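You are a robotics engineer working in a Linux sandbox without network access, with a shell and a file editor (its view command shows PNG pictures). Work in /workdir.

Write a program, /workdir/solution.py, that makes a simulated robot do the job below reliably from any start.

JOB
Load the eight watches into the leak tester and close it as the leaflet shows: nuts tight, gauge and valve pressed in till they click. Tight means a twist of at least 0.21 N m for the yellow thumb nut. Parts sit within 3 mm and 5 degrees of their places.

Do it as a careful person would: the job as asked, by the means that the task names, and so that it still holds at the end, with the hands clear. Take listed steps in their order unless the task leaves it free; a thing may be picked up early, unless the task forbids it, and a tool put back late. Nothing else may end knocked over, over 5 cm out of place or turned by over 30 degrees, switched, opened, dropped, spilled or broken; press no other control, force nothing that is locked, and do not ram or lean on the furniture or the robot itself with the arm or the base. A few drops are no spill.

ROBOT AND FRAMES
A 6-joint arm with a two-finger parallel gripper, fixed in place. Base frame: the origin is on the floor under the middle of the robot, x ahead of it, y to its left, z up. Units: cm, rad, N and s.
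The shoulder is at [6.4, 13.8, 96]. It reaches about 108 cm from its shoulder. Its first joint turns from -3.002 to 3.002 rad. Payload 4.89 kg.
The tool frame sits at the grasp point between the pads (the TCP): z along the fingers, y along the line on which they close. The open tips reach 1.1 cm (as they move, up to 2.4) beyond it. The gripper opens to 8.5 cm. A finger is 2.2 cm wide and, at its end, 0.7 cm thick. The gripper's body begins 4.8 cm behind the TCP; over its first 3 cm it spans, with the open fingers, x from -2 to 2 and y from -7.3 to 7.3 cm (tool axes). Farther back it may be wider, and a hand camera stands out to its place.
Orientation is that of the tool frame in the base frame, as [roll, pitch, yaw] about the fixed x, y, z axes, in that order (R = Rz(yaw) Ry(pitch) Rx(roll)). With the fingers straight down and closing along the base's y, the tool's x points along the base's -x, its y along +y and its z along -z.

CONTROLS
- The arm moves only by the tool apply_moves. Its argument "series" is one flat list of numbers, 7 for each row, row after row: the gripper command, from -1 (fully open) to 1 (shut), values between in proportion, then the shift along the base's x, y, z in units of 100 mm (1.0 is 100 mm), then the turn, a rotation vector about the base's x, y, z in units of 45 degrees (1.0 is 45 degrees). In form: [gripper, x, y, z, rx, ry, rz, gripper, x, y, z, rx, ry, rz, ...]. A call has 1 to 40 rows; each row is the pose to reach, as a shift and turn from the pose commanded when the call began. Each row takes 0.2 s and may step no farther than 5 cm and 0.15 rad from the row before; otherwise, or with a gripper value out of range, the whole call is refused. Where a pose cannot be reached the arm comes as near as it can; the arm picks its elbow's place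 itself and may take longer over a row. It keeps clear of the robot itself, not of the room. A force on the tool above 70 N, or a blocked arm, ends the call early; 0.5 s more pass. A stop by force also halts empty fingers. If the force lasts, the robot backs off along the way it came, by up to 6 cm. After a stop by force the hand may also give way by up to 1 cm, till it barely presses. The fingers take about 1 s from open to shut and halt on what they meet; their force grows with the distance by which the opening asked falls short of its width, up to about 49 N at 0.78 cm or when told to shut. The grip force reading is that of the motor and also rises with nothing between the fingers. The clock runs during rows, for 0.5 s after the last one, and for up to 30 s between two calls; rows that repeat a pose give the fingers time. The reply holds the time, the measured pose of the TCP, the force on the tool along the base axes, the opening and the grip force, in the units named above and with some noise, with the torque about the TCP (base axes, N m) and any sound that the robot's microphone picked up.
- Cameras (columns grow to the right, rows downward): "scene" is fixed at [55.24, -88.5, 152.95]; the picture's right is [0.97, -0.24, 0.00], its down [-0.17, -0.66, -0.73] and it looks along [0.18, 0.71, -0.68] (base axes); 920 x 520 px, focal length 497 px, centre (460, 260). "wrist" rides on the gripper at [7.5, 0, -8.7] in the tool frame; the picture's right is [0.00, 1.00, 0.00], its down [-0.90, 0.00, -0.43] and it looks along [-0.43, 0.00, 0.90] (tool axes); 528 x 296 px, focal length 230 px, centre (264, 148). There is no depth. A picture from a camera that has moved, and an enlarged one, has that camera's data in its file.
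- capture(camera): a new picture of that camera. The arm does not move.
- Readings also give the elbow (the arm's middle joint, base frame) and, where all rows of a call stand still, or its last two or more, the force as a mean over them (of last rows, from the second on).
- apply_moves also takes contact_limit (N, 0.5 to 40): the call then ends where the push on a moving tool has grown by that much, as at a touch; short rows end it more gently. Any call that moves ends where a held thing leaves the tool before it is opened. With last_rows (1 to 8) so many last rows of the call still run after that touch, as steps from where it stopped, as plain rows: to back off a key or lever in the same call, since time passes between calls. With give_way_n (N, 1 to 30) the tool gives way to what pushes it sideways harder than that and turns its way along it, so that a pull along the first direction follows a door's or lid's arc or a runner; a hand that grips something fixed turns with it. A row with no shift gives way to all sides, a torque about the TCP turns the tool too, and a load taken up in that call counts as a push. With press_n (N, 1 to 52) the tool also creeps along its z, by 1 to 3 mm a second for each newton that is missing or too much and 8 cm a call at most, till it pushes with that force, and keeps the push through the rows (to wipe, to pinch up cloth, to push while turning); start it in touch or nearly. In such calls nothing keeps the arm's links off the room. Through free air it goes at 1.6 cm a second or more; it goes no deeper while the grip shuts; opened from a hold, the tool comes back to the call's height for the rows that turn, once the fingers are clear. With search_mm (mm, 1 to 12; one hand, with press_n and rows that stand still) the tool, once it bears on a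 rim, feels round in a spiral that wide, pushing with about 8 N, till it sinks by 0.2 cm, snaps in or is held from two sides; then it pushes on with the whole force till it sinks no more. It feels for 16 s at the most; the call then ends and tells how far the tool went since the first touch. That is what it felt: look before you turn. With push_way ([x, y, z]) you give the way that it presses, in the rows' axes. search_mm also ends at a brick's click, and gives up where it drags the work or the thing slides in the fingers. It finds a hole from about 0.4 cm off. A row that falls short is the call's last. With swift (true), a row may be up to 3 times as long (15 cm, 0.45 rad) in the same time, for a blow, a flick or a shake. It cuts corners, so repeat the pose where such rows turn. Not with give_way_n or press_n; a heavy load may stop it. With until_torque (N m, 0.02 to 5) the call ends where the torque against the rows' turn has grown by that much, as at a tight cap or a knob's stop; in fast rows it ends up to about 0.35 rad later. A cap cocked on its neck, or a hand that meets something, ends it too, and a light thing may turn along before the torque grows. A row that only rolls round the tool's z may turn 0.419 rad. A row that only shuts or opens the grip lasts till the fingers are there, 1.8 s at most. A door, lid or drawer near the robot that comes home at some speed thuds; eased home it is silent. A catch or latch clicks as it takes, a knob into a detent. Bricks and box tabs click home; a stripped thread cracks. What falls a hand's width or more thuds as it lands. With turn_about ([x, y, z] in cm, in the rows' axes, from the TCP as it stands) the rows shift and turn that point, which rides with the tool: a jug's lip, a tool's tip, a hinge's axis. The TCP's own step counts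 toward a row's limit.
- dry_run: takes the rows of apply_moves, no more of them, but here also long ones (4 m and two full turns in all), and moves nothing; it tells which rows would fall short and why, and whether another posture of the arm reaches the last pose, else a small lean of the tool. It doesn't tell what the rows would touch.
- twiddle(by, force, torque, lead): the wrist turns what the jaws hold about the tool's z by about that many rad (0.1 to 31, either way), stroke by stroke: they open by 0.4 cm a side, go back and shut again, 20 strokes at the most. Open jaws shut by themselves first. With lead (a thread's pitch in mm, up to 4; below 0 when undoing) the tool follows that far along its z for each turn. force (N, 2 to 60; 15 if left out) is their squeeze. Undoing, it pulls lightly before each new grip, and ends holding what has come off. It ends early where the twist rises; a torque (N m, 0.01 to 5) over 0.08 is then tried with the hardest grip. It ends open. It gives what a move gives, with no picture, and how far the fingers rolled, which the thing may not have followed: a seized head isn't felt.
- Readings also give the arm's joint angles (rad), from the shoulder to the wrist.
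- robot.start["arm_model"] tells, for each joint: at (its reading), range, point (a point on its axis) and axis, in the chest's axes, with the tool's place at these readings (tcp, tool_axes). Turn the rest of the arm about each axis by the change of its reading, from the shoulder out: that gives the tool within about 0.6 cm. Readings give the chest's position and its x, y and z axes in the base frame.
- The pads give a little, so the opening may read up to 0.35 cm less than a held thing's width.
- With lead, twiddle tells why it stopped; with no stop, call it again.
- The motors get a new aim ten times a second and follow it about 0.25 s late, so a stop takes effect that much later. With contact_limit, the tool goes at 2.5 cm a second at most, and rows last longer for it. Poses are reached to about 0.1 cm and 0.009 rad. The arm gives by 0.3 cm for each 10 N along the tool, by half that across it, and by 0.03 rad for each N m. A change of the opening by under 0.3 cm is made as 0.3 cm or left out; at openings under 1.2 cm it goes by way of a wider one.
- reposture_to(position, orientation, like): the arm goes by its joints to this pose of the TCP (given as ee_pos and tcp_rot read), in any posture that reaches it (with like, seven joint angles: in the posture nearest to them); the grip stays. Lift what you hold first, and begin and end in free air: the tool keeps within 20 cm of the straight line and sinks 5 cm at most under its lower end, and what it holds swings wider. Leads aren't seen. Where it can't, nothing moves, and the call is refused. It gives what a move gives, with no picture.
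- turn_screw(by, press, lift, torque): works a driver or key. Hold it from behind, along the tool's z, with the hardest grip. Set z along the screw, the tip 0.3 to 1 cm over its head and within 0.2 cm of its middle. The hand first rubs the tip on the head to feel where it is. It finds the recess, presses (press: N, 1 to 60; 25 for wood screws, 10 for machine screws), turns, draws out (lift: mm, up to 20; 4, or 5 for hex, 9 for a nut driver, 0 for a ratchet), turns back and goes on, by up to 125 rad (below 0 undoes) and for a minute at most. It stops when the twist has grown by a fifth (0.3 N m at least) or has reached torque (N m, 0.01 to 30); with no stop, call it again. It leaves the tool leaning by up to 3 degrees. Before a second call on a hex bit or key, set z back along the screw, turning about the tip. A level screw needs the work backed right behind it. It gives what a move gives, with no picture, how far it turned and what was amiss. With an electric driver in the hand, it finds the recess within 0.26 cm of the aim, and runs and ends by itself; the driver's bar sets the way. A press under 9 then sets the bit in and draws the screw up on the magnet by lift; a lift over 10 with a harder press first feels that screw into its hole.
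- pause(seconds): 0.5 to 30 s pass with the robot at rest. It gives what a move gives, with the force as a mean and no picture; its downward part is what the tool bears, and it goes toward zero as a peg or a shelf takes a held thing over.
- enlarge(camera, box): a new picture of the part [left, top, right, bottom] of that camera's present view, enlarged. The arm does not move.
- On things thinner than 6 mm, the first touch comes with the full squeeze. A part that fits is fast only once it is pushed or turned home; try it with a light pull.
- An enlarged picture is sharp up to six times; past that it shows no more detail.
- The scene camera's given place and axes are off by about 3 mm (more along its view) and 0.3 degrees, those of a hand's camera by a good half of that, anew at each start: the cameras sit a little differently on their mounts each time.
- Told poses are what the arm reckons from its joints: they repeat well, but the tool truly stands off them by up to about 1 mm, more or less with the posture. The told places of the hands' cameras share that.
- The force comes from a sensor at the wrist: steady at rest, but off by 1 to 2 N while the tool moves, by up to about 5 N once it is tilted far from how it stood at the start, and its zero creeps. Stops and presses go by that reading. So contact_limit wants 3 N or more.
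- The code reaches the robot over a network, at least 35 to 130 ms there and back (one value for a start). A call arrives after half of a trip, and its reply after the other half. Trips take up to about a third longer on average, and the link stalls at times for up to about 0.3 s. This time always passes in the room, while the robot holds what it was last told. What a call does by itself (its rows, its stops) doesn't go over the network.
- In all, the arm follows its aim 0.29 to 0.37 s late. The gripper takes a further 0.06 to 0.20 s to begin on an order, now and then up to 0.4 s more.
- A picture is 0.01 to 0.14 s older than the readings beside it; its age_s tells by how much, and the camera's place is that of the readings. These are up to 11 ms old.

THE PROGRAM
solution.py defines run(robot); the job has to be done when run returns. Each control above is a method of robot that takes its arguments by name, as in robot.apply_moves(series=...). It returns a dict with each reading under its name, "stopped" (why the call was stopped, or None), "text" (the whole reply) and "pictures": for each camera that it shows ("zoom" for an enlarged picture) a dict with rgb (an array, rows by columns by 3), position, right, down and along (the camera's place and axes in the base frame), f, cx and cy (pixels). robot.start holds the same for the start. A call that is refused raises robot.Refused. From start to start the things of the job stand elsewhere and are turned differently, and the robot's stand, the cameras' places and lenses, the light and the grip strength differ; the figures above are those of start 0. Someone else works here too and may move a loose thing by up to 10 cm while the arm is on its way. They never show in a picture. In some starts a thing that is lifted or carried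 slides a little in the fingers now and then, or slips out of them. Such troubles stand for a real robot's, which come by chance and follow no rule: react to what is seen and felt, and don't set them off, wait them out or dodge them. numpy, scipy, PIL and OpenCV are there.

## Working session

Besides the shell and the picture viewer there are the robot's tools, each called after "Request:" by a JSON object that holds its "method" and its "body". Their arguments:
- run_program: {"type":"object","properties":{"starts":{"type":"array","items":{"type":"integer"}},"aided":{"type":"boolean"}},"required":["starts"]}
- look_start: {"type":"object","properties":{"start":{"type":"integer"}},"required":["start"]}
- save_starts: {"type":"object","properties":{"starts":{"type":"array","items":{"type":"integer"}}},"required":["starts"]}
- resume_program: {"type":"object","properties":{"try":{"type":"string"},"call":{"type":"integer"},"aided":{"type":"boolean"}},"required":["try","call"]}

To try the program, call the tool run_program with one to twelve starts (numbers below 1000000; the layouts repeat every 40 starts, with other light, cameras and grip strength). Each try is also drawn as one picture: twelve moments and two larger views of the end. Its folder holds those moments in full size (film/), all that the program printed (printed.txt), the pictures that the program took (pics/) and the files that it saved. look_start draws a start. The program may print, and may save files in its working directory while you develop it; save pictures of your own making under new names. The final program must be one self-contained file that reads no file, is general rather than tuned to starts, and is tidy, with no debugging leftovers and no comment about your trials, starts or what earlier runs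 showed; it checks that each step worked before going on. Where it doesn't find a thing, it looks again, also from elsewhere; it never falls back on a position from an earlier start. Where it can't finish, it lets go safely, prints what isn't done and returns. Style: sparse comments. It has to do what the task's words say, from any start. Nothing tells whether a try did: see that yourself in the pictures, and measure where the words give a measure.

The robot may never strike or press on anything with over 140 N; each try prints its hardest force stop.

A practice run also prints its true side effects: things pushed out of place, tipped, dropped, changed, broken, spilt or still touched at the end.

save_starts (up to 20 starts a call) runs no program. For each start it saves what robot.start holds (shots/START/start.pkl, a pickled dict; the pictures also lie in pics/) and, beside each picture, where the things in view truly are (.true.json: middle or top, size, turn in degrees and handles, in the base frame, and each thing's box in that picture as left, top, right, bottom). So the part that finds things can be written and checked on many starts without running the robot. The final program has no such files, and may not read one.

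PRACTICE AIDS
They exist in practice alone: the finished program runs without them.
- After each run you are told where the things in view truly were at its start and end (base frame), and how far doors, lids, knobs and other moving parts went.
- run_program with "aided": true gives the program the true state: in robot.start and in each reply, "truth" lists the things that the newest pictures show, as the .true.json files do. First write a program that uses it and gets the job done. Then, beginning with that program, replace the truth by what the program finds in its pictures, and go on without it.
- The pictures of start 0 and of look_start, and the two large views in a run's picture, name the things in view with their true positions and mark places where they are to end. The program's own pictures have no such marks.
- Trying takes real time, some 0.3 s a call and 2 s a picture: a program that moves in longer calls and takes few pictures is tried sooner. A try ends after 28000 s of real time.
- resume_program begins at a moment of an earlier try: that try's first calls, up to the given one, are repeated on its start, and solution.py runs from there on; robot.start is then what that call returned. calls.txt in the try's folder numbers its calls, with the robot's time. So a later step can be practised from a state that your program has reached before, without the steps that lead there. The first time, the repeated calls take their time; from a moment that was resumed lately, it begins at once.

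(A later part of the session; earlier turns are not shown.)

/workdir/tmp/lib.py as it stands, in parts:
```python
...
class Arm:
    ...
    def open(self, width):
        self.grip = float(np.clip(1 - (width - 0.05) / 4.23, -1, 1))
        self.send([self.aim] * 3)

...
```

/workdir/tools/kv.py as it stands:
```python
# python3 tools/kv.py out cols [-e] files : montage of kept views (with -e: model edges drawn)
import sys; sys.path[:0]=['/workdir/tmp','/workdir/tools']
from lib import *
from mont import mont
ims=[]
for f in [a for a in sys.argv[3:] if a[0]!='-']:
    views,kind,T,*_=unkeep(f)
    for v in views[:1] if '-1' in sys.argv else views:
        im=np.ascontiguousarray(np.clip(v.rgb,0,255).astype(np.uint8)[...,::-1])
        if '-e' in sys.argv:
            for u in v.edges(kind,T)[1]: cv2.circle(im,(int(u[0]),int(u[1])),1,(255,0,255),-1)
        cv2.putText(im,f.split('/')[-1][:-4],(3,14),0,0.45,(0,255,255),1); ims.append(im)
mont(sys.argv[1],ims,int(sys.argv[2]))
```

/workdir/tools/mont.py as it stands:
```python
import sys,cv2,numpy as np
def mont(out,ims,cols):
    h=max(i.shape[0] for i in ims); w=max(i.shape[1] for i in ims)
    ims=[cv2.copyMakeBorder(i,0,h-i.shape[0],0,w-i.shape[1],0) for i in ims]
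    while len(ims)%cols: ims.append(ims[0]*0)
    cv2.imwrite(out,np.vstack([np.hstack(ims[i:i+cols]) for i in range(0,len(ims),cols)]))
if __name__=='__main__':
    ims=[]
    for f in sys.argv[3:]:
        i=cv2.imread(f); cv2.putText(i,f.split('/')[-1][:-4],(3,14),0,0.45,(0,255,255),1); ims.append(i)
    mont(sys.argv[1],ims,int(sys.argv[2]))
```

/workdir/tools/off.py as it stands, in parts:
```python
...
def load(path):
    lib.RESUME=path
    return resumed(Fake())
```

```bash
cd /workdir && cat src/1_shapes.py
```

```text
QUADRANTS = ((1, 1), (-1, 1), (-1, -1), (1, -1))


class Shape:
    """A part's edges, round sides, solid cores and colours, with z up from its foot."""

    def __init__(self, radius, height, period=None):
        self.radius, self.height, self.period = radius, height, period
        self.edges = np.zeros((0, 4, 3))
        self.rods, self.cores, self.paint, self.pieces = [], [], [], []
        self.cloud, self.hull, self.skin = np.zeros((0, 3)), np.zeros((0, 3)), None

    def add(self, P, T, face, other):
        rows = np.stack(np.broadcast_arrays(P, unit(T), unit(face), unit(other)), 1)
        self.edges = np.concatenate([self.edges, rows])

    def outline(self, P, T, kind):
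        """Adds a counter-clockwise, level curve; kind tells which faces meet in it."""
        out = np.cross(T, UP)
        faces = {"top": (UP, out), "hole": (UP, -out), "mark": (UP, UP), "bottom": (-UP, out),
                 "foot": (out, out), "inner": (-out, -out), "under": (-UP, -out), "clear": (UP, -UP)}[kind]
        self.add(P, T, *faces)

    def circle(self, r, z, kind, at=(0, 0), n=32):
        a = (np.arange(n) + 0.5) * 2 * PI / n
        self.outline(heading(a) * r + [at[0], at[1], z], heading(a + PI / 2), kind)

    def line(self, a, b, kind, n, yaw=0.0):
        a, b = carry(frame(yaw=yaw), [a, b])
        self.outline(a + np.outer((np.arange(n) + 0.5) / n, b - a), np.tile(b - a, (n, 1)), kind)

    def box(self, hx, hy, z, kind, n, x=0.0, corner=0.0, rounded=False, yaw=0.0):
        for k, (sx, sy) in enumerate(QUADRANTS):
            mid = np.array([x + sx * (hx - corner), sy * (hy - corner), z])
            out = heading(k * PI / 2)
            span = 2 * ((hy, hx)[k % 2] - corner) * heading((k + 1) * PI / 2)
            self.line(mid + corner * out - span, mid + corner * out, kind, n, yaw)
            if rounded:
                a = (k + np.array([0.2, 0.5, 0.8])) * PI / 2
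                self.outline(mid + corner * heading(a), heading(a + PI / 2), kind)

    def rod(self, r, z0, z1, at=(0, 0), n=6, solid=True):
        self.cores.append((at[0], at[1], r, z0, z1))
        if solid:
            self.solid(heading(np.linspace(0, 2 * PI, int(11 * r) + 5))[:, :2] * r + at[:2], z0, z1)
        if n:
            self.rods.append((np.array([at[0], at[1], 0.0]), r, z0 + (z1 - z0) * np.linspace(0.1, 0.9, n)))

    def solid(self, rim, z0, z1, hollow=False):
        layers = [np.column_stack([rim, np.full(len(rim), z)]) for z in np.linspace(z0, z1, int((z1 - z0) / 0.7) + 2)]
        middle = layers[-1].mean(0)
        self.pieces.append(np.vstack([layers[0], layers[-1]]))
        self.hull = np.vstack([self.hull, self.pieces[-1][::3]])
        if not hollow:
            shares = np.arange(0.0, 1.0, 0.8 / np.linalg.norm(layers[-1] - middle, axis=1).max())
            layers += [middle + k * (layers[-1] - middle)[::max(1, int(0.9 / (k + 0.05)))] for k in shares]
        self.cloud = np.vstack([self.cloud] + layers)

    def slab(self, hx, hy, z0, z1, at=(0, 0)):
        corners = np.array([(hx, hy), (-hx, hy), (-hx, -hy), (hx, -hy), (hx, hy)]) + at
        sides = [np.linspace(a, b, int(np.linalg.norm(b - a) / 0.6) + 2)[1:] for a, b in zip(corners, corners[1:])]
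        self.solid(np.vstack(sides), z0, z1)

    def colour(self, name, r, z, n=12, start=0.0, face=1):
        """Coloured spots on a face that looks up (1), outward (0) or down (-1)."""
        out = heading(start + np.arange(n) * 2 * PI / n)
        self.paint.append((name, out * r + UP * z, out * (face == 0) + UP * face))

    def middle(self, T):
        return carry(T, UP * self.height / 2)

    def facing(self, eye):
        P, T, face, other = self.edges.transpose(1, 0, 2)
        sight = unit(eye - P)
        seen = np.maximum((sight * face).sum(1), (sight * other).sum(1)) > 0.12
        points, tangents = [P[seen]], [T[seen]]
        for centre, r, heights in self.rods:
            away = np.linalg.norm((eye - centre)[:2])
            if away > max(1.5 * r, 0.2 * abs(eye[2] - heights[0])):
                for side in (1, -1):
                    rim = centre + r * heading(bearing(eye - centre) + side * np.arccos(r / away))
                    points.append(rim + np.outer(heights, UP))
                    tangents.append(np.tile(UP, (len(heights), 1)))
        return np.concatenate(points), np.concatenate(tangents)

    def silhouette(self, eye, n=48):
        sight = unit(eye - UP * self.height / 2)
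        across = unit(np.cross(sight, [0.61, 0.78, 0.1]))
        rays = self.skin - eye
        flat = rays @ np.column_stack([across, np.cross(sight, across)]) / (rays @ sight)[:, None] * 1e3
        order = cv2.convexHull(flat.astype(np.float32), returnPoints=False)[:, 0]
        order = np.append(order, order[0])
        length = np.append(0, np.cumsum(np.linalg.norm(np.diff(flat[order], axis=0), axis=1)))
        P = np.column_stack([np.interp(np.arange(3 * n) * length[-1] / (3 * n), length, c) for c in self.skin[order].T])
        return P[1::3], unit(P[2::3] - P[::3])

    def hides(self, points, eye, grow):
        if not self.cores:
            return np.zeros(len(points), bool)
        x, y, r, z0, z1 = np.array(self.cores).T
        d = eye - points
        ox, oy, oz = points[:, :1] - x, points[:, 1:2] - y, points[:, 2:]
        a = d[:, :1] ** 2 + d[:, 1:2] ** 2 + 1e-9
        b = ox * d[:, :1] + oy * d[:, 1:2]
        root = np.sqrt(np.maximum(b * b - a * (ox * ox + oy * oy - (r + grow) ** 2), 0))
        ta, tb = (z0 - grow - oz) / (d[:, 2:] + 1e-9), (z1 + grow - oz) / (d[:, 2:] + 1e-9)
        enter = np.maximum(np.maximum((-b - root) / a, np.minimum(ta, tb)), 0)
        leave = np.minimum(np.minimum((root - b) / a, np.maximum(ta, tb)), 1)
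        return (leave > enter + 1e-6).any(1)


STUDS = heading(np.arange(3) * 2 * PI / 3) * 9.2
PORT = np.array([-9.8, -8.5, 3.0])
PLATE_TOP, RING_TOP, BOSS_TOP, POST_TOP, STUD_TOP = 1.6, 2.1, 2.8, 8.3, 11.3
POCKET, DISC_PLATE = 3.9, 0.4


def base_shape():
    s = Shape(16.0, STUD_TOP, 2 * PI)
    s.box(11.66, 10.9, 1.56, "top", 20, corner=0.5)
    s.slab(11.7, 11.0, 0, PLATE_TOP)
    for y in (-12.0, 12.0):
        s.slab(1.2, 1.1, 0, 0.6, (0, y))
    s.circle(6.51, BOSS_TOP, "top", n=64)
    s.circle(6.69, PLATE_TOP, "foot", n=64)
    s.rod(6.5, PLATE_TOP, BOSS_TOP, n=0)
    for stud in STUDS:
        s.rod(0.395, PLATE_TOP, 10.0, stud, n=10)
        s.rod(0.38, 10.0, STUD_TOP - 0.1, stud, n=0)
        s.circle(0.31, STUD_TOP, "mark", stud, n=8)
    s.circle(1.1, PORT[2], "top", PORT, n=20)
    s.circle(0.49, PORT[2], "hole", PORT, n=12)
    s.circle(1.1, PLATE_TOP, "foot", PORT, n=20)
    s.rod(1.1, PLATE_TOP, PORT[2], PORT, n=2)
    s.box(0.3, 0.3, POST_TOP, "mark", 2)
    s.box(0.49, 0.49, BOSS_TOP, "foot", 2)
    s.rod(0.49, BOSS_TOP, 8.0, n=0)
    return s


def tube_shape(outer, inner, height, colour, n):
    s = Shape(outer, height)
    s.circle(outer, height, "top", n=n)
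    s.circle(inner, height, "hole", n=n)
    if colour:
        s.circle(outer, 0, "bottom", n=n)
        s.colour(colour, (outer + inner) / 2, height, n=n // 2)
    return s


def ring_shape():
    s = tube_shape(7.75, 6.81, 0.5, "red", 72)
    s.circle(6.81, 0, "inner", n=72)
    for a in np.arange(48) * PI / 24:
        s.rod(0.45, 0, 0.5, heading(a) * 7.28, n=0)
    return s


def barrel_shape():
    s = tube_shape(7.45, 6.84, 7.0, None, 90)
    s.circle(7.45, 0, "clear", n=40)
    s.circle(6.84, 0, "clear", n=40)
    s.rod(7.45, 0, 7.0, n=8, solid=False)
    s.solid(heading(np.arange(80) * PI / 40)[:, :2] * 7.3, 0, 7.0, hollow=True)
    s.cores, s.pieces = [], []
    return s


def spacer_shape():
    s = tube_shape(1.2, 0.77, 1.2, "orange", 32)
    s.circle(0.77, 0, "under")
    s.rod(1.2, 0, 1.2, n=6)
    s.colour("orange", 1.2, 0.6, face=0)
    return s


def disc_shape():
    s = Shape(6.4, 1.6, PI / 2)
    s.circle(6.4, 0.38, "top", n=64)
    s.circle(1.2, 1.58, "top", n=20)
    s.box(0.55, 0.55, 1.58, "hole", 4)
    s.rod(6.4, 0, 0.38, n=0)
    s.rod(1.2, 0.38, 1.58, n=2)
    for k in range(4):
        s.box(1.45, 1.75, 0.38, "mark", 6, x=POCKET, corner=0.5, yaw=k * PI / 2)
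        brackets = [(POCKET + sx * x, sy * y, 0.8)
                    for sx, sy in QUADRANTS for x, y in ((1.8, 1.5), (1.8, 2.1), (1.2, 2.1))]
        s.cloud = np.vstack([s.cloud, carry(frame(yaw=k * PI / 2), brackets)])
    for r in (4.4, 5.6):
        s.colour("cream", r, 0.38, n=4, start=PI / 4)
    return s


def watch_shape():
    s = Shape(2.3, 1.1, PI)
    s.box(1.39, 1.69, 1.06, "mark", 10, corner=0.53, rounded=True)
    arc = np.linspace(0, PI / 2, 6)
    s.skin = np.vstack([heading(arc + k * PI / 2) * (0.39 + 0.31 * np.sin(a)) + [0.94 * sx, 1.24 * sy, z]
                        for a in arc for z in (0.31 - 0.31 * np.cos(a), 0.81 + 0.31 * np.cos(a))
                        for k, (sx, sy) in enumerate(QUADRANTS)])
    for at in ((0.8, 1.1), (-0.8, 1.1), (0.8, -1.1), (-0.8, -1.1), (0.8, 0), (-0.8, 0), (0, 1.1), (0, -1.1)):
        s.rod(0.78, 0, 1.0, at, n=0, solid=False)
    s.slab(1.6, 1.9, 0, 1.1)
    s.colour("grey", 0.9, 1.06, n=6)
    s.colour("dark", 0.9, 1.06)
    s.colour("pale", 0.9, 0.0, face=-1)
    return s


def lid_shape():
    s = Shape(10.7, 3.5, 2 * PI / 3)
    a = (np.arange(72) + 0.5) * PI / 36
    a = a[abs(wrap(a, 2 * PI / 3)) > 0.2]
    s.outline(heading(a) * 7.45 + UP * 1.27, heading(a + PI / 2), "top")
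    s.circle(1.5, 3.48, "top", n=24)
    s.circle(0.49, 3.48, "hole", n=12)
    s.rod(7.45, 0.5, 1.27, n=0)
    s.rod(6.7, 0, 0.5, n=0)
    s.rod(1.5, 1.27, 3.48, n=4)
    for stud in STUDS:
        corners = [(7.6, -1.29, 1.26), (10.59, -1.29, 1.26), (10.59, 1.29, 1.26), (7.6, 1.29, 1.26)]
        for k in range(3):
            s.line(corners[k], corners[k + 1], "top", 7, yaw=bearing(stud))
        s.circle(0.49, 1.26, "hole", stud, n=14)
        s.rod(1.29, 0.5, 1.26, stud, n=0)
    s.colour("blue", 5.0, 1.27)
    s.colour("blue", 8.1, 1.27, n=3)
    return s


def nut_shape():
    s = Shape(1.52, 1.88, 2 * PI / 7)
    a = np.arange(70) * 2 * PI / 70
    P = heading(a) * (1.356 + 0.16 * np.cos(7 * a))[:, None]
    T = np.roll(P, -1, 0) - np.roll(P, 1, 0)
    s.outline(P + UP * 1.87, T, "top")
    s.outline(P[::2] + UP * 0.55, T[::2], "bottom")
    s.circle(0.43, 1.87, "hole", n=20)
    s.circle(0.43, 0, "under", n=14)
    s.circle(0.8, 0, "bottom", n=20)
    s.circle(0.8, 0.55, "foot", n=20)
    s.rod(0.8, 0, 0.55, n=3, solid=False)
    s.rod(1.25, 0.55, 1.87, n=0, solid=False)
    s.solid(heading(np.arange(20) * PI / 10)[:, :2] * 1.5, 0, 1.88)
    s.colour("gold", 0.85, 1.87)
    s.colour("gold", 1.05, 0.55, face=-1)
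    s.colour("gold", 1.25, 1.2, face=0)
    return s


def valve_shape():
    s = Shape(1.0, 3.8)
    s.rod(0.45, 0.1, 1.0, n=6)
    s.rod(0.8, 1.0, 2.6, n=10)
    s.rod(1.0, 2.6, 3.6, n=8)
    s.circle(0.42, 0.05, "bottom", n=14)
    s.circle(0.8, 1.0, "bottom", n=24)
    s.circle(1.0, 2.6, "bottom", n=28)
    s.circle(1.0, 3.6, "top", n=28)
    s.circle(0.8, 3.8, "mark", n=20)
    s.colour("red", 1.02, 3.1, face=0)
    s.colour("red", 0.4, 3.82, n=4)
    return s


def gauge_shape():
    s = Shape(2.2, 3.65)
    s.rod(0.45, 0.1, 1.0, n=6)
    s.rod(0.8, 1.0, 2.0, n=0)
    s.rod(2.19, 2.0, 3.55, n=6)
    s.circle(0.42, 0.05, "bottom", n=12)
    s.circle(2.19, 2.02, "bottom", n=40)
    s.circle(2.19, 3.55, "top", n=40)
    s.circle(1.95, 3.63, "mark", n=48)
    s.circle(0.19, 3.64, "mark", n=8)
    s.colour("grey", 1.1, 3.63)
    s.colour("brass", 0.47, 0.55, n=8, face=0)
    s.colour("brass", 0.62, 1.0, n=6, face=-1)
    return s


def block_shape():
    s = Shape(5.4, 1.8, 2 * PI)
    s.box(1.97, 4.97, 1.78, "top", 14)
    for y in (-3.2, 2.7):
        s.circle(0.54, 1.78, "hole", (0, y), n=14)
    for y in (-3.0, -1.0, 1.0, 3.0):
        s.rod(1.95, 0, 1.78, (0, y), n=0, solid=False)
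    s.slab(2.0, 5.0, 0, 1.8)
    return s


def stand_shape():
    s = Shape(7.7, 1.3)
    s.rod(7.7, 0, 1.25, n=0)
    return s


SHAPES = {"base": base_shape(), "ring": ring_shape(), "disc": disc_shape(), "watch": watch_shape(),
          "spacer": spacer_shape(), "barrel": barrel_shape(), "lid": lid_shape(), "nut": nut_shape(),
          "valve": valve_shape(), "gauge": gauge_shape(), "block": block_shape(), "stand": stand_shape()}
LARGE, SMALL = ("ring", "disc", "lid", "block", "barrel"), ("nut", "spacer", "valve", "gauge", "watch")
# The height at which a small part is widest.
WAISTS = {"nut": 1.2, "spacer": 0.6, "valve": 3.1, "gauge": 2.8, "watch": 0.55}


def overturned(kind, T, height=None):
    return T @ about(UP * (height or SHAPES[kind].height / 2), [PI, 0, 0])


def displacement(kind, A, B):
    """The farthest that a point of a part moves between two poses; a round part may spin freely."""
    shape = SHAPES[kind]
    if shape.period is None:
        ends = [np.zeros(3), UP * shape.height]
        tipping = shape.radius * np.linalg.norm((A - B)[:3, 2])
        return max(np.linalg.norm(carry(A, ends) - carry(B, ends), axis=1).max(), tipping)
    return np.linalg.norm(carry(A, shape.hull) - carry(B, shape.hull), axis=1).max()


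def tip_reach(width):
    return np.sqrt(32.5 - (width / 2 - 0.6) ** 2) - 3.27


@lru_cache(maxsize=None)
def hand_boxes(width):
    w, tip = width / 2, tip_reach(width)
    wide = 6.3 + 0.12 * width
    finger = [((-1.1, w, tip - 3.8), (1.1, w + 0.72, tip)),
              ((-0.8, w + 0.7, tip - 3.8), (0.8, w + 1.4, tip - 0.55)),
              ((-1.45, max(w - 0.5, 0), tip - 6.3), (1.45, w + 3.0, tip - 3.8)),
              ((-1.9, 0.5, -9.8), (1.9, wide, tip - 6.3))]
    other = [((lo[0], -hi[1], lo[2]), (hi[0], -lo[1], hi[2])) for lo, hi in finger]
    body = [((-2.0, -2.0, -9.8), (2.0, 2.0, -4.8)), ((-3.8, -3.8, -20.0), (3.8, 3.8, -9.8)),
            ((5.7, -1.4, -12.0), (9.4, 1.4, -8.2)), ((-5.8, -5.8, -30.0), (5.8, 5.8, -19.0))]
    return np.array(finger + other + body)


def box_corners(box):
    return np.array([(x, y, z) for x in box[:, 0] for y in box[:, 1] for z in box[:, 2]])
```

View /workdir/tmp/a.png

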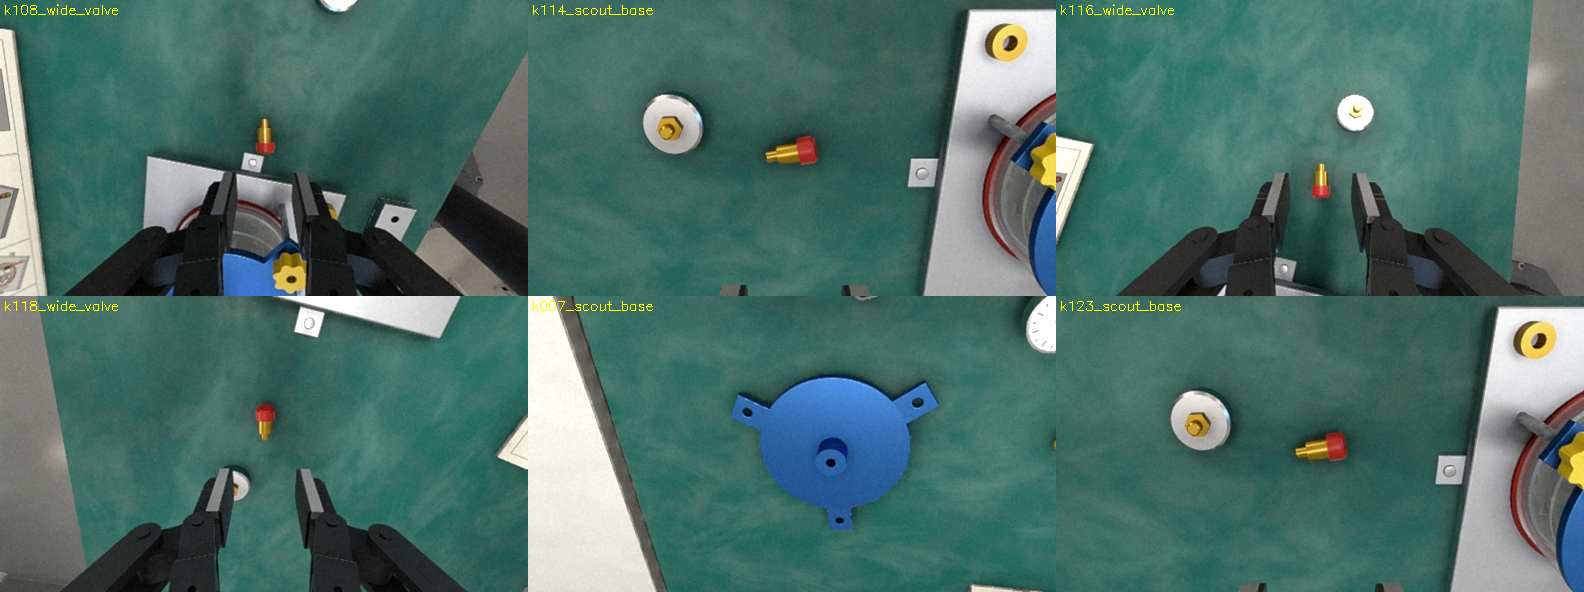

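```bash
cd /workdir && cat src/2_vision.py
```

```text
MAT_COLOUR = np.array([0.5, 1.0, 0.89])


def hsv(rgb):
    return cv2.split(cv2.cvtColor(cv2.GaussianBlur(rgb.astype(np.float32), (0, 0), 0.8), cv2.COLOR_RGB2HSV))


def mat_gain(picture):
    """The channel gains that give the mat in a picture its own colour."""
    hue, sat, value = hsv(picture["rgb"])
    mat = (hue > 100) & (hue < 212) & (sat > 0.3) & (value > 25)
    gain = MAT_COLOUR / (np.median(picture["rgb"][mat], axis=0) + 1) if mat.mean() > 0.05 else np.ones(3)
    return gain / gain.mean()


def balanced(rgb, gain):
    """An image without its colour cast; a burnt-out channel is never left the darkest."""
    even = (rgb * gain).astype(np.float32)
    return np.where(rgb > 249, np.maximum(even, np.median(even, axis=2, keepdims=True)), even)


class View:
    """A picture with its camera; mount is the hand camera's offset from its given place."""

    def __init__(self, picture, mount=None, gain=1.0, tool=None, width=8.5, level=70.0):
        self.rgb, self.level = balanced(picture["rgb"], gain), level
        self.size = np.array(self.rgb.shape[1::-1])
        self.f, self.centre = picture["f"], np.array([picture["cx"], picture["cy"]])
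        axes = np.column_stack([picture[k] for k in ("right", "down", "along")])
        self.given = frame(picture["position"], Rotation.from_matrix(axes).as_matrix())
        self.tool, self.hand = tool, hand_boxes(width)
        self.cache = {}
        self.remount(np.eye(4) if mount is None else mount)

    def remount(self, mount):
        self.pose = self.given @ mount
        self.eye = self.pose[:3, 3]

    def project(self, points):
        q = (points - self.eye) @ self.pose[:3, :3]
        return q[..., :2] / np.maximum(q[..., 2:], 0.5) * self.f + self.centre

    def scale(self, point):
        return self.f / max((point - self.eye) @ self.pose[:3, 2], 1.0)

    def inside(self, uv, border=3):
        return ((uv > border) & (uv < self.size - border)).all(-1)

    def sample(self, image, uv):
        at = (uv.reshape(-1, uv.shape[-2], 2) - 0.5).astype(np.float32)
        return cv2.remap(image, at, None, cv2.INTER_LINEAR).reshape(uv.shape[:-1] + image.shape[2:])

    def behind_hand(self, points):
        if self.tool is None:
            return np.zeros(len(points), bool)
        local = carry(inverse(self.tool), points)[:, None]
        d = carry(inverse(self.tool), self.eye) - local + 1e-9
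        boxes = self.hand[:-2]
        ta, tb = (boxes[:, 0] - 0.05 - local) / d, (boxes[:, 1] + 0.05 - local) / d
        enter, leave = np.minimum(ta, tb).max(2), np.maximum(ta, tb).min(2)
        return (np.minimum(leave, 1) > np.maximum(enter, 0)).any(1)

    def sees(self, points, others=()):
        seen = self.inside(self.project(points)) & ~self.behind_hand(points)
        for kind, T in others:
            back = inverse(T)
            seen &= ~SHAPES[kind].hides(carry(back, points), carry(back, self.eye), 0.06)
        return seen

    def edges(self, kind, T, others=()):
        shape, eye = SHAPES[kind], carry(inverse(T), self.eye)
        P, tangent = shape.facing(eye)
        free = ~shape.hides(P, eye, -0.04)
        P, tangent = P[free], tangent[free]
        if shape.skin is not None:
            P, tangent = (np.vstack(pair) for pair in zip((P, tangent), shape.silhouette(eye)))
        P, tangent = carry(T, P), tangent @ T[:3, :3].T
        seen = self.sees(P, others)
        P, tangent = P[seen], tangent[seen]
        uv = self.project(P)
        along = unit(self.project(P + 0.01 * tangent) - uv)
        return P, uv, np.stack([-along[:, 1], along[:, 0]], 1)

    def grain(self, blur, faint=False):
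        """Edge direction (as a doubled angle) times a saturating strength; faint edges are saturated first."""
        blur = 2 ** (round(2 * np.log2(max(blur, 1.0))) / 2)
        if faint and (blur, faint) not in self.cache:
            self.cache[blur, faint] = cv2.GaussianBlur(self.grain(1.0), (0, 0), 0.7 * blur)
        if (blur, faint) not in self.cache:
            smooth = cv2.GaussianBlur(self.rgb, (0, 0), blur)
            gx, gy = (cv2.Sobel(smooth, -1, *d) * blur / 8 for d in ((1, 0), (0, 1)))
            xx, xy, yy = (gx * gx).sum(2), (gx * gy).sum(2), (gy * gy).sum(2)
            floor = 2 * np.sqrt(np.median(xx + yy)) + 3
            self.cache[blur, faint] = np.dstack([xx - yy, 2 * xy]) / (xx + yy + floor ** 2)[..., None]
        return self.cache[blur, faint]

    def strength(self, uv, normal, blur, faint=False):
        doubled = np.stack([normal[:, 0] ** 2 - normal[:, 1] ** 2, 2 * normal.prod(1)], 1)
        return (self.sample(self.grain(blur, faint), uv) * doubled).sum(-1)

    def offsets(self, uv, normal, reach):
        """How far along each normal the nearest clear edge lies, and whether there is one."""
        if "smooth" not in self.cache:
            self.cache["smooth"] = cv2.GaussianBlur(self.rgb, (0, 0), 0.7)
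        s = np.arange(-reach - 1.5, reach + 1.6, 0.5)
        line = uv[:, None] + s[:, None] * normal[:, None]
        side = normal[:, None, ::-1] * [1, -1]
        profile = sum(self.sample(self.cache["smooth"], line + k * side) for k in (-1, 0, 1)) / 3
        g, s = np.linalg.norm(profile[:, 2:] - profile[:, :-2], axis=2), s[1:-1]
        before, mid, after = g[:, :-2], g[:, 1:-1], g[:, 2:]
        peaks = mid * ((mid >= before) & (mid > after))
        at = np.arange(len(g)), (peaks / (peaks + 12) * np.exp(-(s[1:-1] / reach) ** 2 / 2)).argmax(1)
        shift = (before[at] - after[at]) / np.minimum(before[at] - 2 * mid[at] + after[at], -1e-6) / 4
        found = s[1:-1][at[1]] + shift
        clear = self.strength(uv + found[:, None] * normal, normal, 1.0) > 0.12
        return found, clear & (peaks[at] > 2)

    def slopes(self, P, normal):
        """How far each edge moves along its normal for a shift of its point."""
        q = (P - self.eye) @ self.pose[:3, :3]
        local = np.column_stack([normal, -(normal * q[:, :2]).sum(1) / q[:, 2]]) * self.f / q[:, 2:]
        return local @ self.pose[:3, :3].T

    def mask(self, name):
        if name not in self.cache:
            hue, sat, value = hsv(self.rgb)
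            burnt = value > 238
            mat = (hue > 125) & (hue < 192) & (sat > 0.2) & ~burnt
            level = self.level = np.median(value[mat]) if mat.mean() > 0.25 else self.level
            masks = {"mat": mat, "bare": ~mat,
                     "red": ((hue > 340) | (hue < 15)) & (sat > 0.42) & (value > 25),
                     "orange": (hue > 15) & (hue < 39 + 23 * burnt) & (sat > 0.5 - 0.15 * burnt) & (value > 40),
                     "gold": (hue > 36) & (hue < 72) & (sat > 0.3) & (value > 35),
                     "brass": (hue > 22) & (hue < 110) & (sat > 0.25),
                     "blue": (hue > 198 - 20 * burnt) & (hue < 245) & (sat > 0.45) & (value > 30),
                     "white": (sat < 0.25) & (value > min(1.15 * level, 150)),
                     "cream": ~mat & (sat < 0.45) & (value > min(level, 130)),
                     "pale": (sat < 0.33) & (value > 0.9 * level), "dark": value < 1.1 * level,
                     "grey": (sat < 0.33) | (value < 0.45 * level)}
            self.cache.update({k: m.astype(np.float32) for k, m in masks.items()})
        return self.cache[name]

    def uncovered(self, things):
        free = np.ones(self.rgb.shape[:2], np.float32)
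        pieces = [carry(T, piece) for kind, T in things for piece in SHAPES[kind].pieces]
        if self.tool is not None:
            pieces += [carry(self.tool, box_corners(box)) for box in self.hand[[0, 1, 2, 4, 5, 6]]]
        for piece in pieces:
            uv = self.project(piece)
            if abs(uv).max() < 2e4:
                cv2.fillConvexPoly(free, cv2.convexHull(uv.astype(np.int32)), 0)
        return cv2.erode(free, np.ones((5, 5), np.uint8))

    def plan(self, image, z, step):
        """An image redrawn as seen from above at height z, with the place of each cell."""
        corners = np.array([[0, 0], [1, 0], [0, 1], [1, 1]]) * self.size
        rays = np.column_stack([(corners - self.centre) / self.f, np.ones(4)]) @ self.pose[:3, :3].T
        ground = self.eye[:2] + rays[:, :2] / np.maximum(-rays[:, 2:], 0.15) * (self.eye[2] - z)
        low, high = np.clip(ground.min(0), -30, 125), np.clip(ground.max(0), -30, 125)
        low[1], high[1] = np.clip([ground[:, 1].min(), ground[:, 1].max()], -120, 120)
        x, y = np.meshgrid(*(np.arange(a - step, b + step, step) for a, b in zip(low, high)), indexing="ij")
        places = np.dstack([x, y, np.full_like(x, z)])
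        return self.sample(image, self.project(places)), places


class Fit:
    """A part's pose with the share of its edges (support) and colours that agree."""

    def __init__(self, kind, pose, support=0.0, colour=0.0, seen=0, rank=0.0):
        self.kind, self.pose, self.support, self.colour, self.seen = kind, pose, support, colour, seen
        self.rank, self.scale, self.inspected, self.barred = rank, 0.0, False, []

    @property
    def middle(self):
        return SHAPES[self.kind].middle(self.pose)

    @property
    def merit(self):
        return self.support * min(1.0, self.colour / 0.8) * min(1.0, self.seen / 30)

    @property
    def evidence(self):
        return (self.merit - 0.4) * self.seen ** 0.3
    #DBG
    def __repr__(self):  #DBG
        return "%s%s s%.2f c%.2f n%d" % (self.kind, show(self.pose), self.support, self.colour, self.seen)  #DBG


FLAT = (1.0, 1.0, 0.02, 0.003, 0.003, 0.3)
LEVEL = (1.0, 1.0, 0.5, 0.003, 0.003, 0.3)
LOOSE = (1.0, 1.0, 0.3, 0.1, 0.1, 0.3)
FREE = (1.0, 1.0, 1.0, 0.3, 0.3, 0.3)


def grid(reach, count, first=(1, 0, 0), second=(0, 1, 0)):
    a, b = np.meshgrid(*[np.linspace(-reach, reach, count)] * 2)
    return np.outer(a, first) + np.outer(b, second)


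def scan(views, kind, poses, shifts, step, others=(), keep=1):
    results = []
    for T in poses:
        scores = []
        for view in views:
            P, _, normal = view.edges(kind, T, others)
            if len(P) >= 10:
                thin = slice(None, None, len(P) * len(views) // 150 + 1)
                uv, blur = view.project(P[thin] + shifts[:, None]), 0.55 * step * view.scale(T[:3, 3])
                score = view.strength(uv, normal[thin], blur, kind == "barrel").mean(1)
                scores.append(score * min(1.0, len(P) / 100) if kind in LARGE else score)
        if scores:
            score = np.sum(scores, 0)
            results.append((score.max(), shifted(T, shifts[score.argmax()])))
    return [T for _, T in sorted(results, key=lambda r: -r[0])[:keep]]


def refine(views, kind, T, spread=FLAT, others=(), reach=0.25):
    """Pulls a pose onto the edges; spread is how far it may shift and turn along each axis."""
    pivot = SHAPES[kind].middle(T)
    start, x, prior = T, np.zeros(6), np.diag(np.array(spread, float) ** -2)
    for share in (1.0, 0.6, 0.3, 0.15, 0.1):
        rows, gaps, widths = [], [], []
        for view in views:
            P, uv, normal = view.edges(kind, T, others)
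            if len(P):
                width = np.clip(share * reach * view.scale(pivot), 1.5, 25)
                gap, found = view.offsets(uv, normal, width)
                slope = view.slopes(P, normal)[found]
                rows.append(np.hstack([slope, np.cross(P[found] - pivot - x[:3], slope)]))
                gaps.append(gap[found])
                widths.append(np.full(found.sum(), max(0.5, width / 4)))
        if sum(map(len, gaps)) < 8:
            return Fit(kind, T)
        x = x + robust_step(np.vstack(rows), np.concatenate(gaps), np.concatenate(widths), prior, x)
        T = shifted(about(pivot, x[3:]) @ start, x[:3])
    return judge(views, kind, T, others)


def robust_step(rows, gaps, widths, prior, x):
    step = np.zeros(len(x))
    for _ in range(6):
        weight = min(1.0, 60 / len(gaps)) / (widths ** 2 + (gaps - rows @ step) ** 2)
        step = np.linalg.solve(rows.T * weight @ rows + prior, rows.T * weight @ gaps - prior @ x)
    return step


def judge(views, kind, T, others=()):
    hits, colours, shape = [], [], SHAPES[kind]
    for view in views:
        _, uv, normal = view.edges(kind, T, others)
        if len(uv):
            slack = max(0.8, 0.035 * view.scale(T[:3, 3]))
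            gap, found = view.offsets(uv, normal, 2 * slack)
            hits += list(found & (abs(gap) < slack))
        eye = carry(inverse(T), view.eye)
        for name, P, face in shape.paint:
            P = carry(T, P[((unit(eye - P) * face).sum(1) > 0.3) & ~shape.hides(P, eye, -0.04)])
            P = P[view.sees(P, others)]
            if len(P):
                colours += list(view.sample(view.mask(name), view.project(P)))
    return Fit(kind, T, np.mean(hits) if hits else 0.0, np.mean(colours) if colours else 1.0, len(hits))


# Tilt, height of the stem's tip, and the distance from there to the bulk, of parts on their side.
LYING = {"valve": [(1.446, 0.66, 3.1)], "gauge": [(0.835, 0.24, 2.6), (1.59, 2.25, 2.8)]}


def lying(spot, yaw, tilt, height, middle):
    R = turned(UP * yaw) @ turned([0, tilt, 0])
    return frame(spot + UP * height - R[:, 2] * [middle, middle, 0], R)


def resting(kind, place, bench):
    shape, spot = SHAPES[kind], np.array([place[0], place[1], bench])
    count = 1 if shape.period is None else int(np.ceil(shape.period * max(shape.radius, 3) / 0.7))
    poses = [frame(spot, yaw=k * (shape.period or 0) / count) for k in range(count)]
    if kind == "ring":
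        poses.append(frame(spot + UP * 1.3))
    if kind in ("nut", "valve", "gauge"):
        poses += [overturned(kind, T) for T in poses]
    return poses + [lying(spot, a, *way) for a in np.arange(24) * PI / 12 for way in LYING.get(kind, ())]


def match(view, kind, place, bench, reach=0.9, others=()):
    keep = 4 if kind in ("nut", "valve", "gauge") else 2
    starts = scan([view], kind, resting(kind, place, bench), grid(reach, 11), reach / 5, others, keep)
    fits = [settle([view], kind, T, others) for T in starts]
    return max(fits, key=lambda fit: fit.merit, default=Fit(kind, np.eye(4)))


def settle(views, kind, T, others=(), reach=0.3):
    free = kind == "ring" or tilt_of(T) > 0.1
    return refine(views, kind, T, (1.0, 1.0, 0.1, 0.03, 0.03, 0.3) if free else FLAT, others=others, reach=reach)


def refit(views, kind, T, others=(), measured=False):
    """The best fit near a pose at rest; a pose measured from several sides is kept while it fits."""
    fits = [settle(views, kind, T, others, reach) for reach in (0.1, 0.3)]
    if measured and fits[0].support > 0.6:
        return fits[0]
    if max(fit.merit for fit in fits) < 0.88:
        spins = [about(fits[0].middle, UP * k * 0.25 / SHAPES[kind].radius) @ T for k in range(-6, 7)]
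        starts = scan(views[:1], kind, spins, grid(0.75, 11), 0.15, others, keep=2)
        fits += [settle(views, kind, S, others, 0.15) for S in starts]
    return max(fits, key=lambda fit: fit.support if measured else fit.merit)


def orientations(kind):
    step = PI / 20 if kind in LARGE else PI / 10
    steepest = PI / 2 if kind in ("spacer", "barrel") else 1.3 if kind in LARGE else PI
    spins = np.arange(0.0, SHAPES[kind].period or step, step)
    for tilt in np.arange(0.0, steepest + 0.01, step):
        count = max(1, round(2 * PI * np.sin(tilt) / step))
        for towards, spin in product(np.arange(count) * 2 * PI / count, spins):
            yield turned(heading(towards) * tilt) @ turned(UP * spin)


def polish(views, kind, T, others, reach):
    T = refine(views, kind, T, FREE, others, reach).pose
    return refine(views, kind, T, FREE, others, 0.2)


def lookalikes(views, fit, others):
    heights = {WAISTS[fit.kind], SHAPES[fit.kind].height / 2} if fit.kind in SMALL else ()
    return [polish(views, fit.kind, overturned(fit.kind, fit.pose, height), others, 0.5) for height in heights]


def lattice(step, count):
    return np.vstack([grid(step * (count - 1) / 2, count) + UP * step * k for k in range(-2, 3)])


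def locate(views, kind, middle, others):
    """Fits of a part that lies in any way about a point, apart from the known ones."""
    step, count = (1.1, 9) if kind in LARGE else (0.45, 7)
    shifts = lattice(step, count)
    for T in (T for other, T in others if other == kind):
        shifts = shifts[np.linalg.norm(middle + shifts - SHAPES[kind].middle(T), axis=1) > 0.9]
    poses = [frame(middle - R[:, 2] * SHAPES[kind].height / 2, R) for R in orientations(kind)]
    starts = scan(views, kind, poses, shifts, step, keep=150)
    fits = [polish(views, kind, T, others, step) for T in starts[:14]]
    if kind == "barrel":
        starts = [T for layer in np.array_split(shifts, 5) for T in scan(views, kind, poses, layer, step, keep=30)]
    if kind in LARGE:
        fits += [polish(views, kind, T, others, 0.5) for T in scan(views, kind, starts, lattice(0.5, 5), 0.4, keep=20)]
    for fit in sorted(fits, key=lambda fit: -fit.support)[:3] if kind in SMALL else []:
        fits += lookalikes(views, fit, others)
        level = about(fit.middle, np.cross(fit.pose[:3, 2], UP) * np.sign(fit.pose[2, 2])) @ fit.pose
        for T, reach in product((level, shifted(level, -UP * 0.3)), (0.2, 0.4)):
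            fits.append(polish(views, kind, refine(views, kind, T, LEVEL, others, reach).pose, others, 0.15))
    return fits


def blobs(mask, places, least, most):
    step = places[1, 0, 0] - places[0, 0, 0]
    mask = cv2.morphologyEx(mask.astype(np.uint8), cv2.MORPH_OPEN, np.ones((3, 3)))
    mask = cv2.morphologyEx(mask, cv2.MORPH_CLOSE, np.ones((5, 5)))
    circles = map(cv2.minEnclosingCircle, cv2.findContours(mask, cv2.RETR_EXTERNAL, cv2.CHAIN_APPROX_SIMPLE)[0])
    return [places[0, 0] + [row * step, column * step, 0]
            for (column, row), radius in sorted(circles, key=lambda c: -c[1]) if least < radius * step < most]


def changed(view, before, places):
    """Where two pictures from the same standpoint differ, on a plan, whatever their exposure."""
    now, then = (cv2.GaussianBlur(v.sample(v.rgb, v.project(places)), (0, 0), 1.0) for v in (view, before))
    for k in range(3):
        levels = [np.percentile(image[..., k], np.arange(10, 81, 5)) for image in (then, now)]
        then[..., k] = np.polyval(np.polyfit(*levels, 1), then[..., k])
    ceiling = np.minimum(then.max((0, 1)), now.max((0, 1)))
    now, then = np.minimum(now, ceiling), np.minimum(then, ceiling)
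    low, high = cv2.erode(then, np.ones((3, 3))), cv2.dilate(then, np.ones((3, 3)))
    return (np.maximum(now - high, low - now) > 6 + 0.05 * then).any(2)


def placed(views, kind, goal, others):
    turns = np.arange(8) * PI / 28 if kind == "nut" else [0.0]
    starts = scan(views[:1], kind, [goal @ frame(yaw=a) for a in turns], grid(0.8, 9, UP, 0 * UP), 0.15, others, keep=2)
    fits = [refine(views, kind, T, LOOSE, others=others, reach=reach) for T in [goal] + starts for reach in (0.1, 0.35)]
    return max(fits, key=lambda fit: fit.support)


def crown_side(view, T):
    """1 if a watch has its crown on its +x side, else -1; the camera faces one of its long sides."""
    side = np.sign(carry(inverse(T), view.eye)[0])
    y, z = np.meshgrid(np.linspace(0.05, 1.25, 49), np.linspace(0.4, 0.8, 11), indexing="ij")
    patch = view.sample(view.rgb, view.project(carry(T, np.dstack([side * (1.65 + 0 * y), side * y, z]))))
    patch = cv2.GaussianBlur(patch, (0, 0), 1.5).reshape(len(y), -1)
    detail = np.std(patch - np.vander(y[:, 0], 4) @ np.polyfit(y[:, 0], patch, 3))
    contrast = min(np.sqrt(np.mean((patch[22:31].mean(0) - rim.mean(0)) ** 2)) for rim in (patch[8:14], patch[39:45]))
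    log("crown %.1f side %d" % (np.sqrt(detail * contrast), side))  #DBG
    return side if detail * contrast > 21 else -side


# Colour, height, and the radii between which the colour is present and absent.
CUES = {"base": ("bare", 1.6, (0, 10.5), (16, 18)), "ring": ("red", 1.6, (6.8, 7.8), (0, 5.5)),
        "lid": ("blue", 1.3, (0, 7.2), (7.8, 9.5)), "disc": ("bare", 0.4, (0, 6.2), (6.8, 7.8)),
        "block": ("bare", 1.8, (0, 2.4), (5.6, 6.4)), "nut": ("gold", 1.5, (0.5, 1.3), (2.2, 2.8)),
        "spacer": ("orange", 0.9, (0.6, 1.2), (1.9, 2.4)), "valve": ("red", 1.2, (0, 0.8), (1.7, 2.6)),
        "watch": ("grey", 0.8, (0, 1.6), (2.7, 3.3)), "gauge": ("bare", 2.4, (0, 1.8), (3.4, 4.0)),
        "barrel": (None, 7.0, (6.9, 7.4), (7.7, 8.2))}


def seeds(view, kind, bench, unknown):
    colour, height, present, absent = CUES[kind]
    step = 0.5 if kind in ("base", "lid") else 0.25
    image = view.mask(colour) if colour else np.log(view.rgb[..., 0] + 15)
    layers, places = view.plan(np.dstack([image * unknown, unknown]), bench + height, step)
    n = int(max(present[1], absent[1]) / step) + 1
    r = np.hypot(*np.mgrid[-n:n + 1, -n:n + 1]) * step

    def mean(low, high):
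        kernel = ((r >= low) & (r <= high)).astype(np.float32)
        total, share = cv2.split(cv2.filter2D(layers, -1, kernel / kernel.sum(), borderType=cv2.BORDER_CONSTANT))
        return total / np.maximum(share, 0.05), share

    score, share = mean(*present)
    if colour:
        score = (score - mean(*absent)[0]) * (share > 0.7)
    else:
        score = 8 * (score - np.maximum(mean(*absent)[0], mean(6.1, 6.6)[0])) * (share > 0.6)
    found = []
    while len(found) < (10 if kind == "watch" else 5) and score.max() > 0.4:
        place = places[np.unravel_index(score.argmax(), score.shape)]
        found.append((place, min(score.max(), 1.0)))
        score[np.linalg.norm(places - place, axis=2) < max(present[1], 2.5)] = 0
    return found


def calibrate(views, base):
    """The hand camera's mount and the base's pose that fit all views of the base together."""
    mount, x = np.eye(4), np.zeros(10)
    prior = np.diag(np.array([0.3, 0.3, 0.3, 0.005, 0.005, 0.005, 1.0, 1.0, 0.1, 0.05]) ** -2)
    start = base
    for reach in (0.6, 0.45, 0.3, 0.2, 0.1, 0.07, 0.07):
        rows, gaps, widths = [], [], []
        for view in views:
            view.remount(mount)
            P, uv, normal = view.edges("base", base)
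            width = max(1.5, reach * view.scale(base[:3, 3]))
            gap, found = view.offsets(uv, normal, width)
            P, slope, axes = P[found], view.slopes(P, normal)[found], view.pose[:3, :3]
            rows.append(np.hstack([-slope @ axes, -np.cross(P - view.eye, slope) @ axes,
                                   slope, np.cross(P - base[:3, 3], slope)[:, 2:]]))
            gaps.append(gap[found])
            widths.append(np.full(found.sum(), max(0.4, width / 4)))
        x = x + robust_step(np.vstack(rows), np.concatenate(gaps), np.concatenate(widths), prior / 8, x)
        mount = frame(x[:3], turned(x[3:6]))
        base = frame(start[:3, 3] + x[6:9], yaw=yaw_of(start) + x[9])
    for view in views:
        view.remount(mount)
    log("calibration", np.round(x, 4), [judge([v], "base", base) for v in views])  #DBG
    return mount, base
```

```bash
cd /workdir && cat tools/off.py; ls shots | head -50 | tr '\n' ' '; python3 - <<'E'
import json,glob
for f in glob.glob('shots/1/pics/*scene*.true.json')+glob.glob('shots/1/*scene*.true.json'):
    d=json.load(open(f))
    for t in (d if isinstance(d,list) else d.get('things',d)):
        if any(k in str(t) for k in ('gauge','valve','block')): print(t)
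E
python3 tools/kv.py tmp/a.png 3 runs/050_start401/k00[2-7]_scout_base.pkl
```

```text
import sys; sys.path[:0]=['/workdir/tmp','/workdir/tools']
import lib
from lib import *
class Fake:
    start={}; calls=0
def load(path):
    lib.RESUME=path
    return resumed(Fake())
0 1 10 11 12 13 14 15 16 17 179 18 19 2 240 241 242 243 244 245 246 247 248 249 250 251 252 253 254 255 256 257 258 259 280 281 282 283 284 285 286 287 288 289 290 291 292 293 294 295 
```

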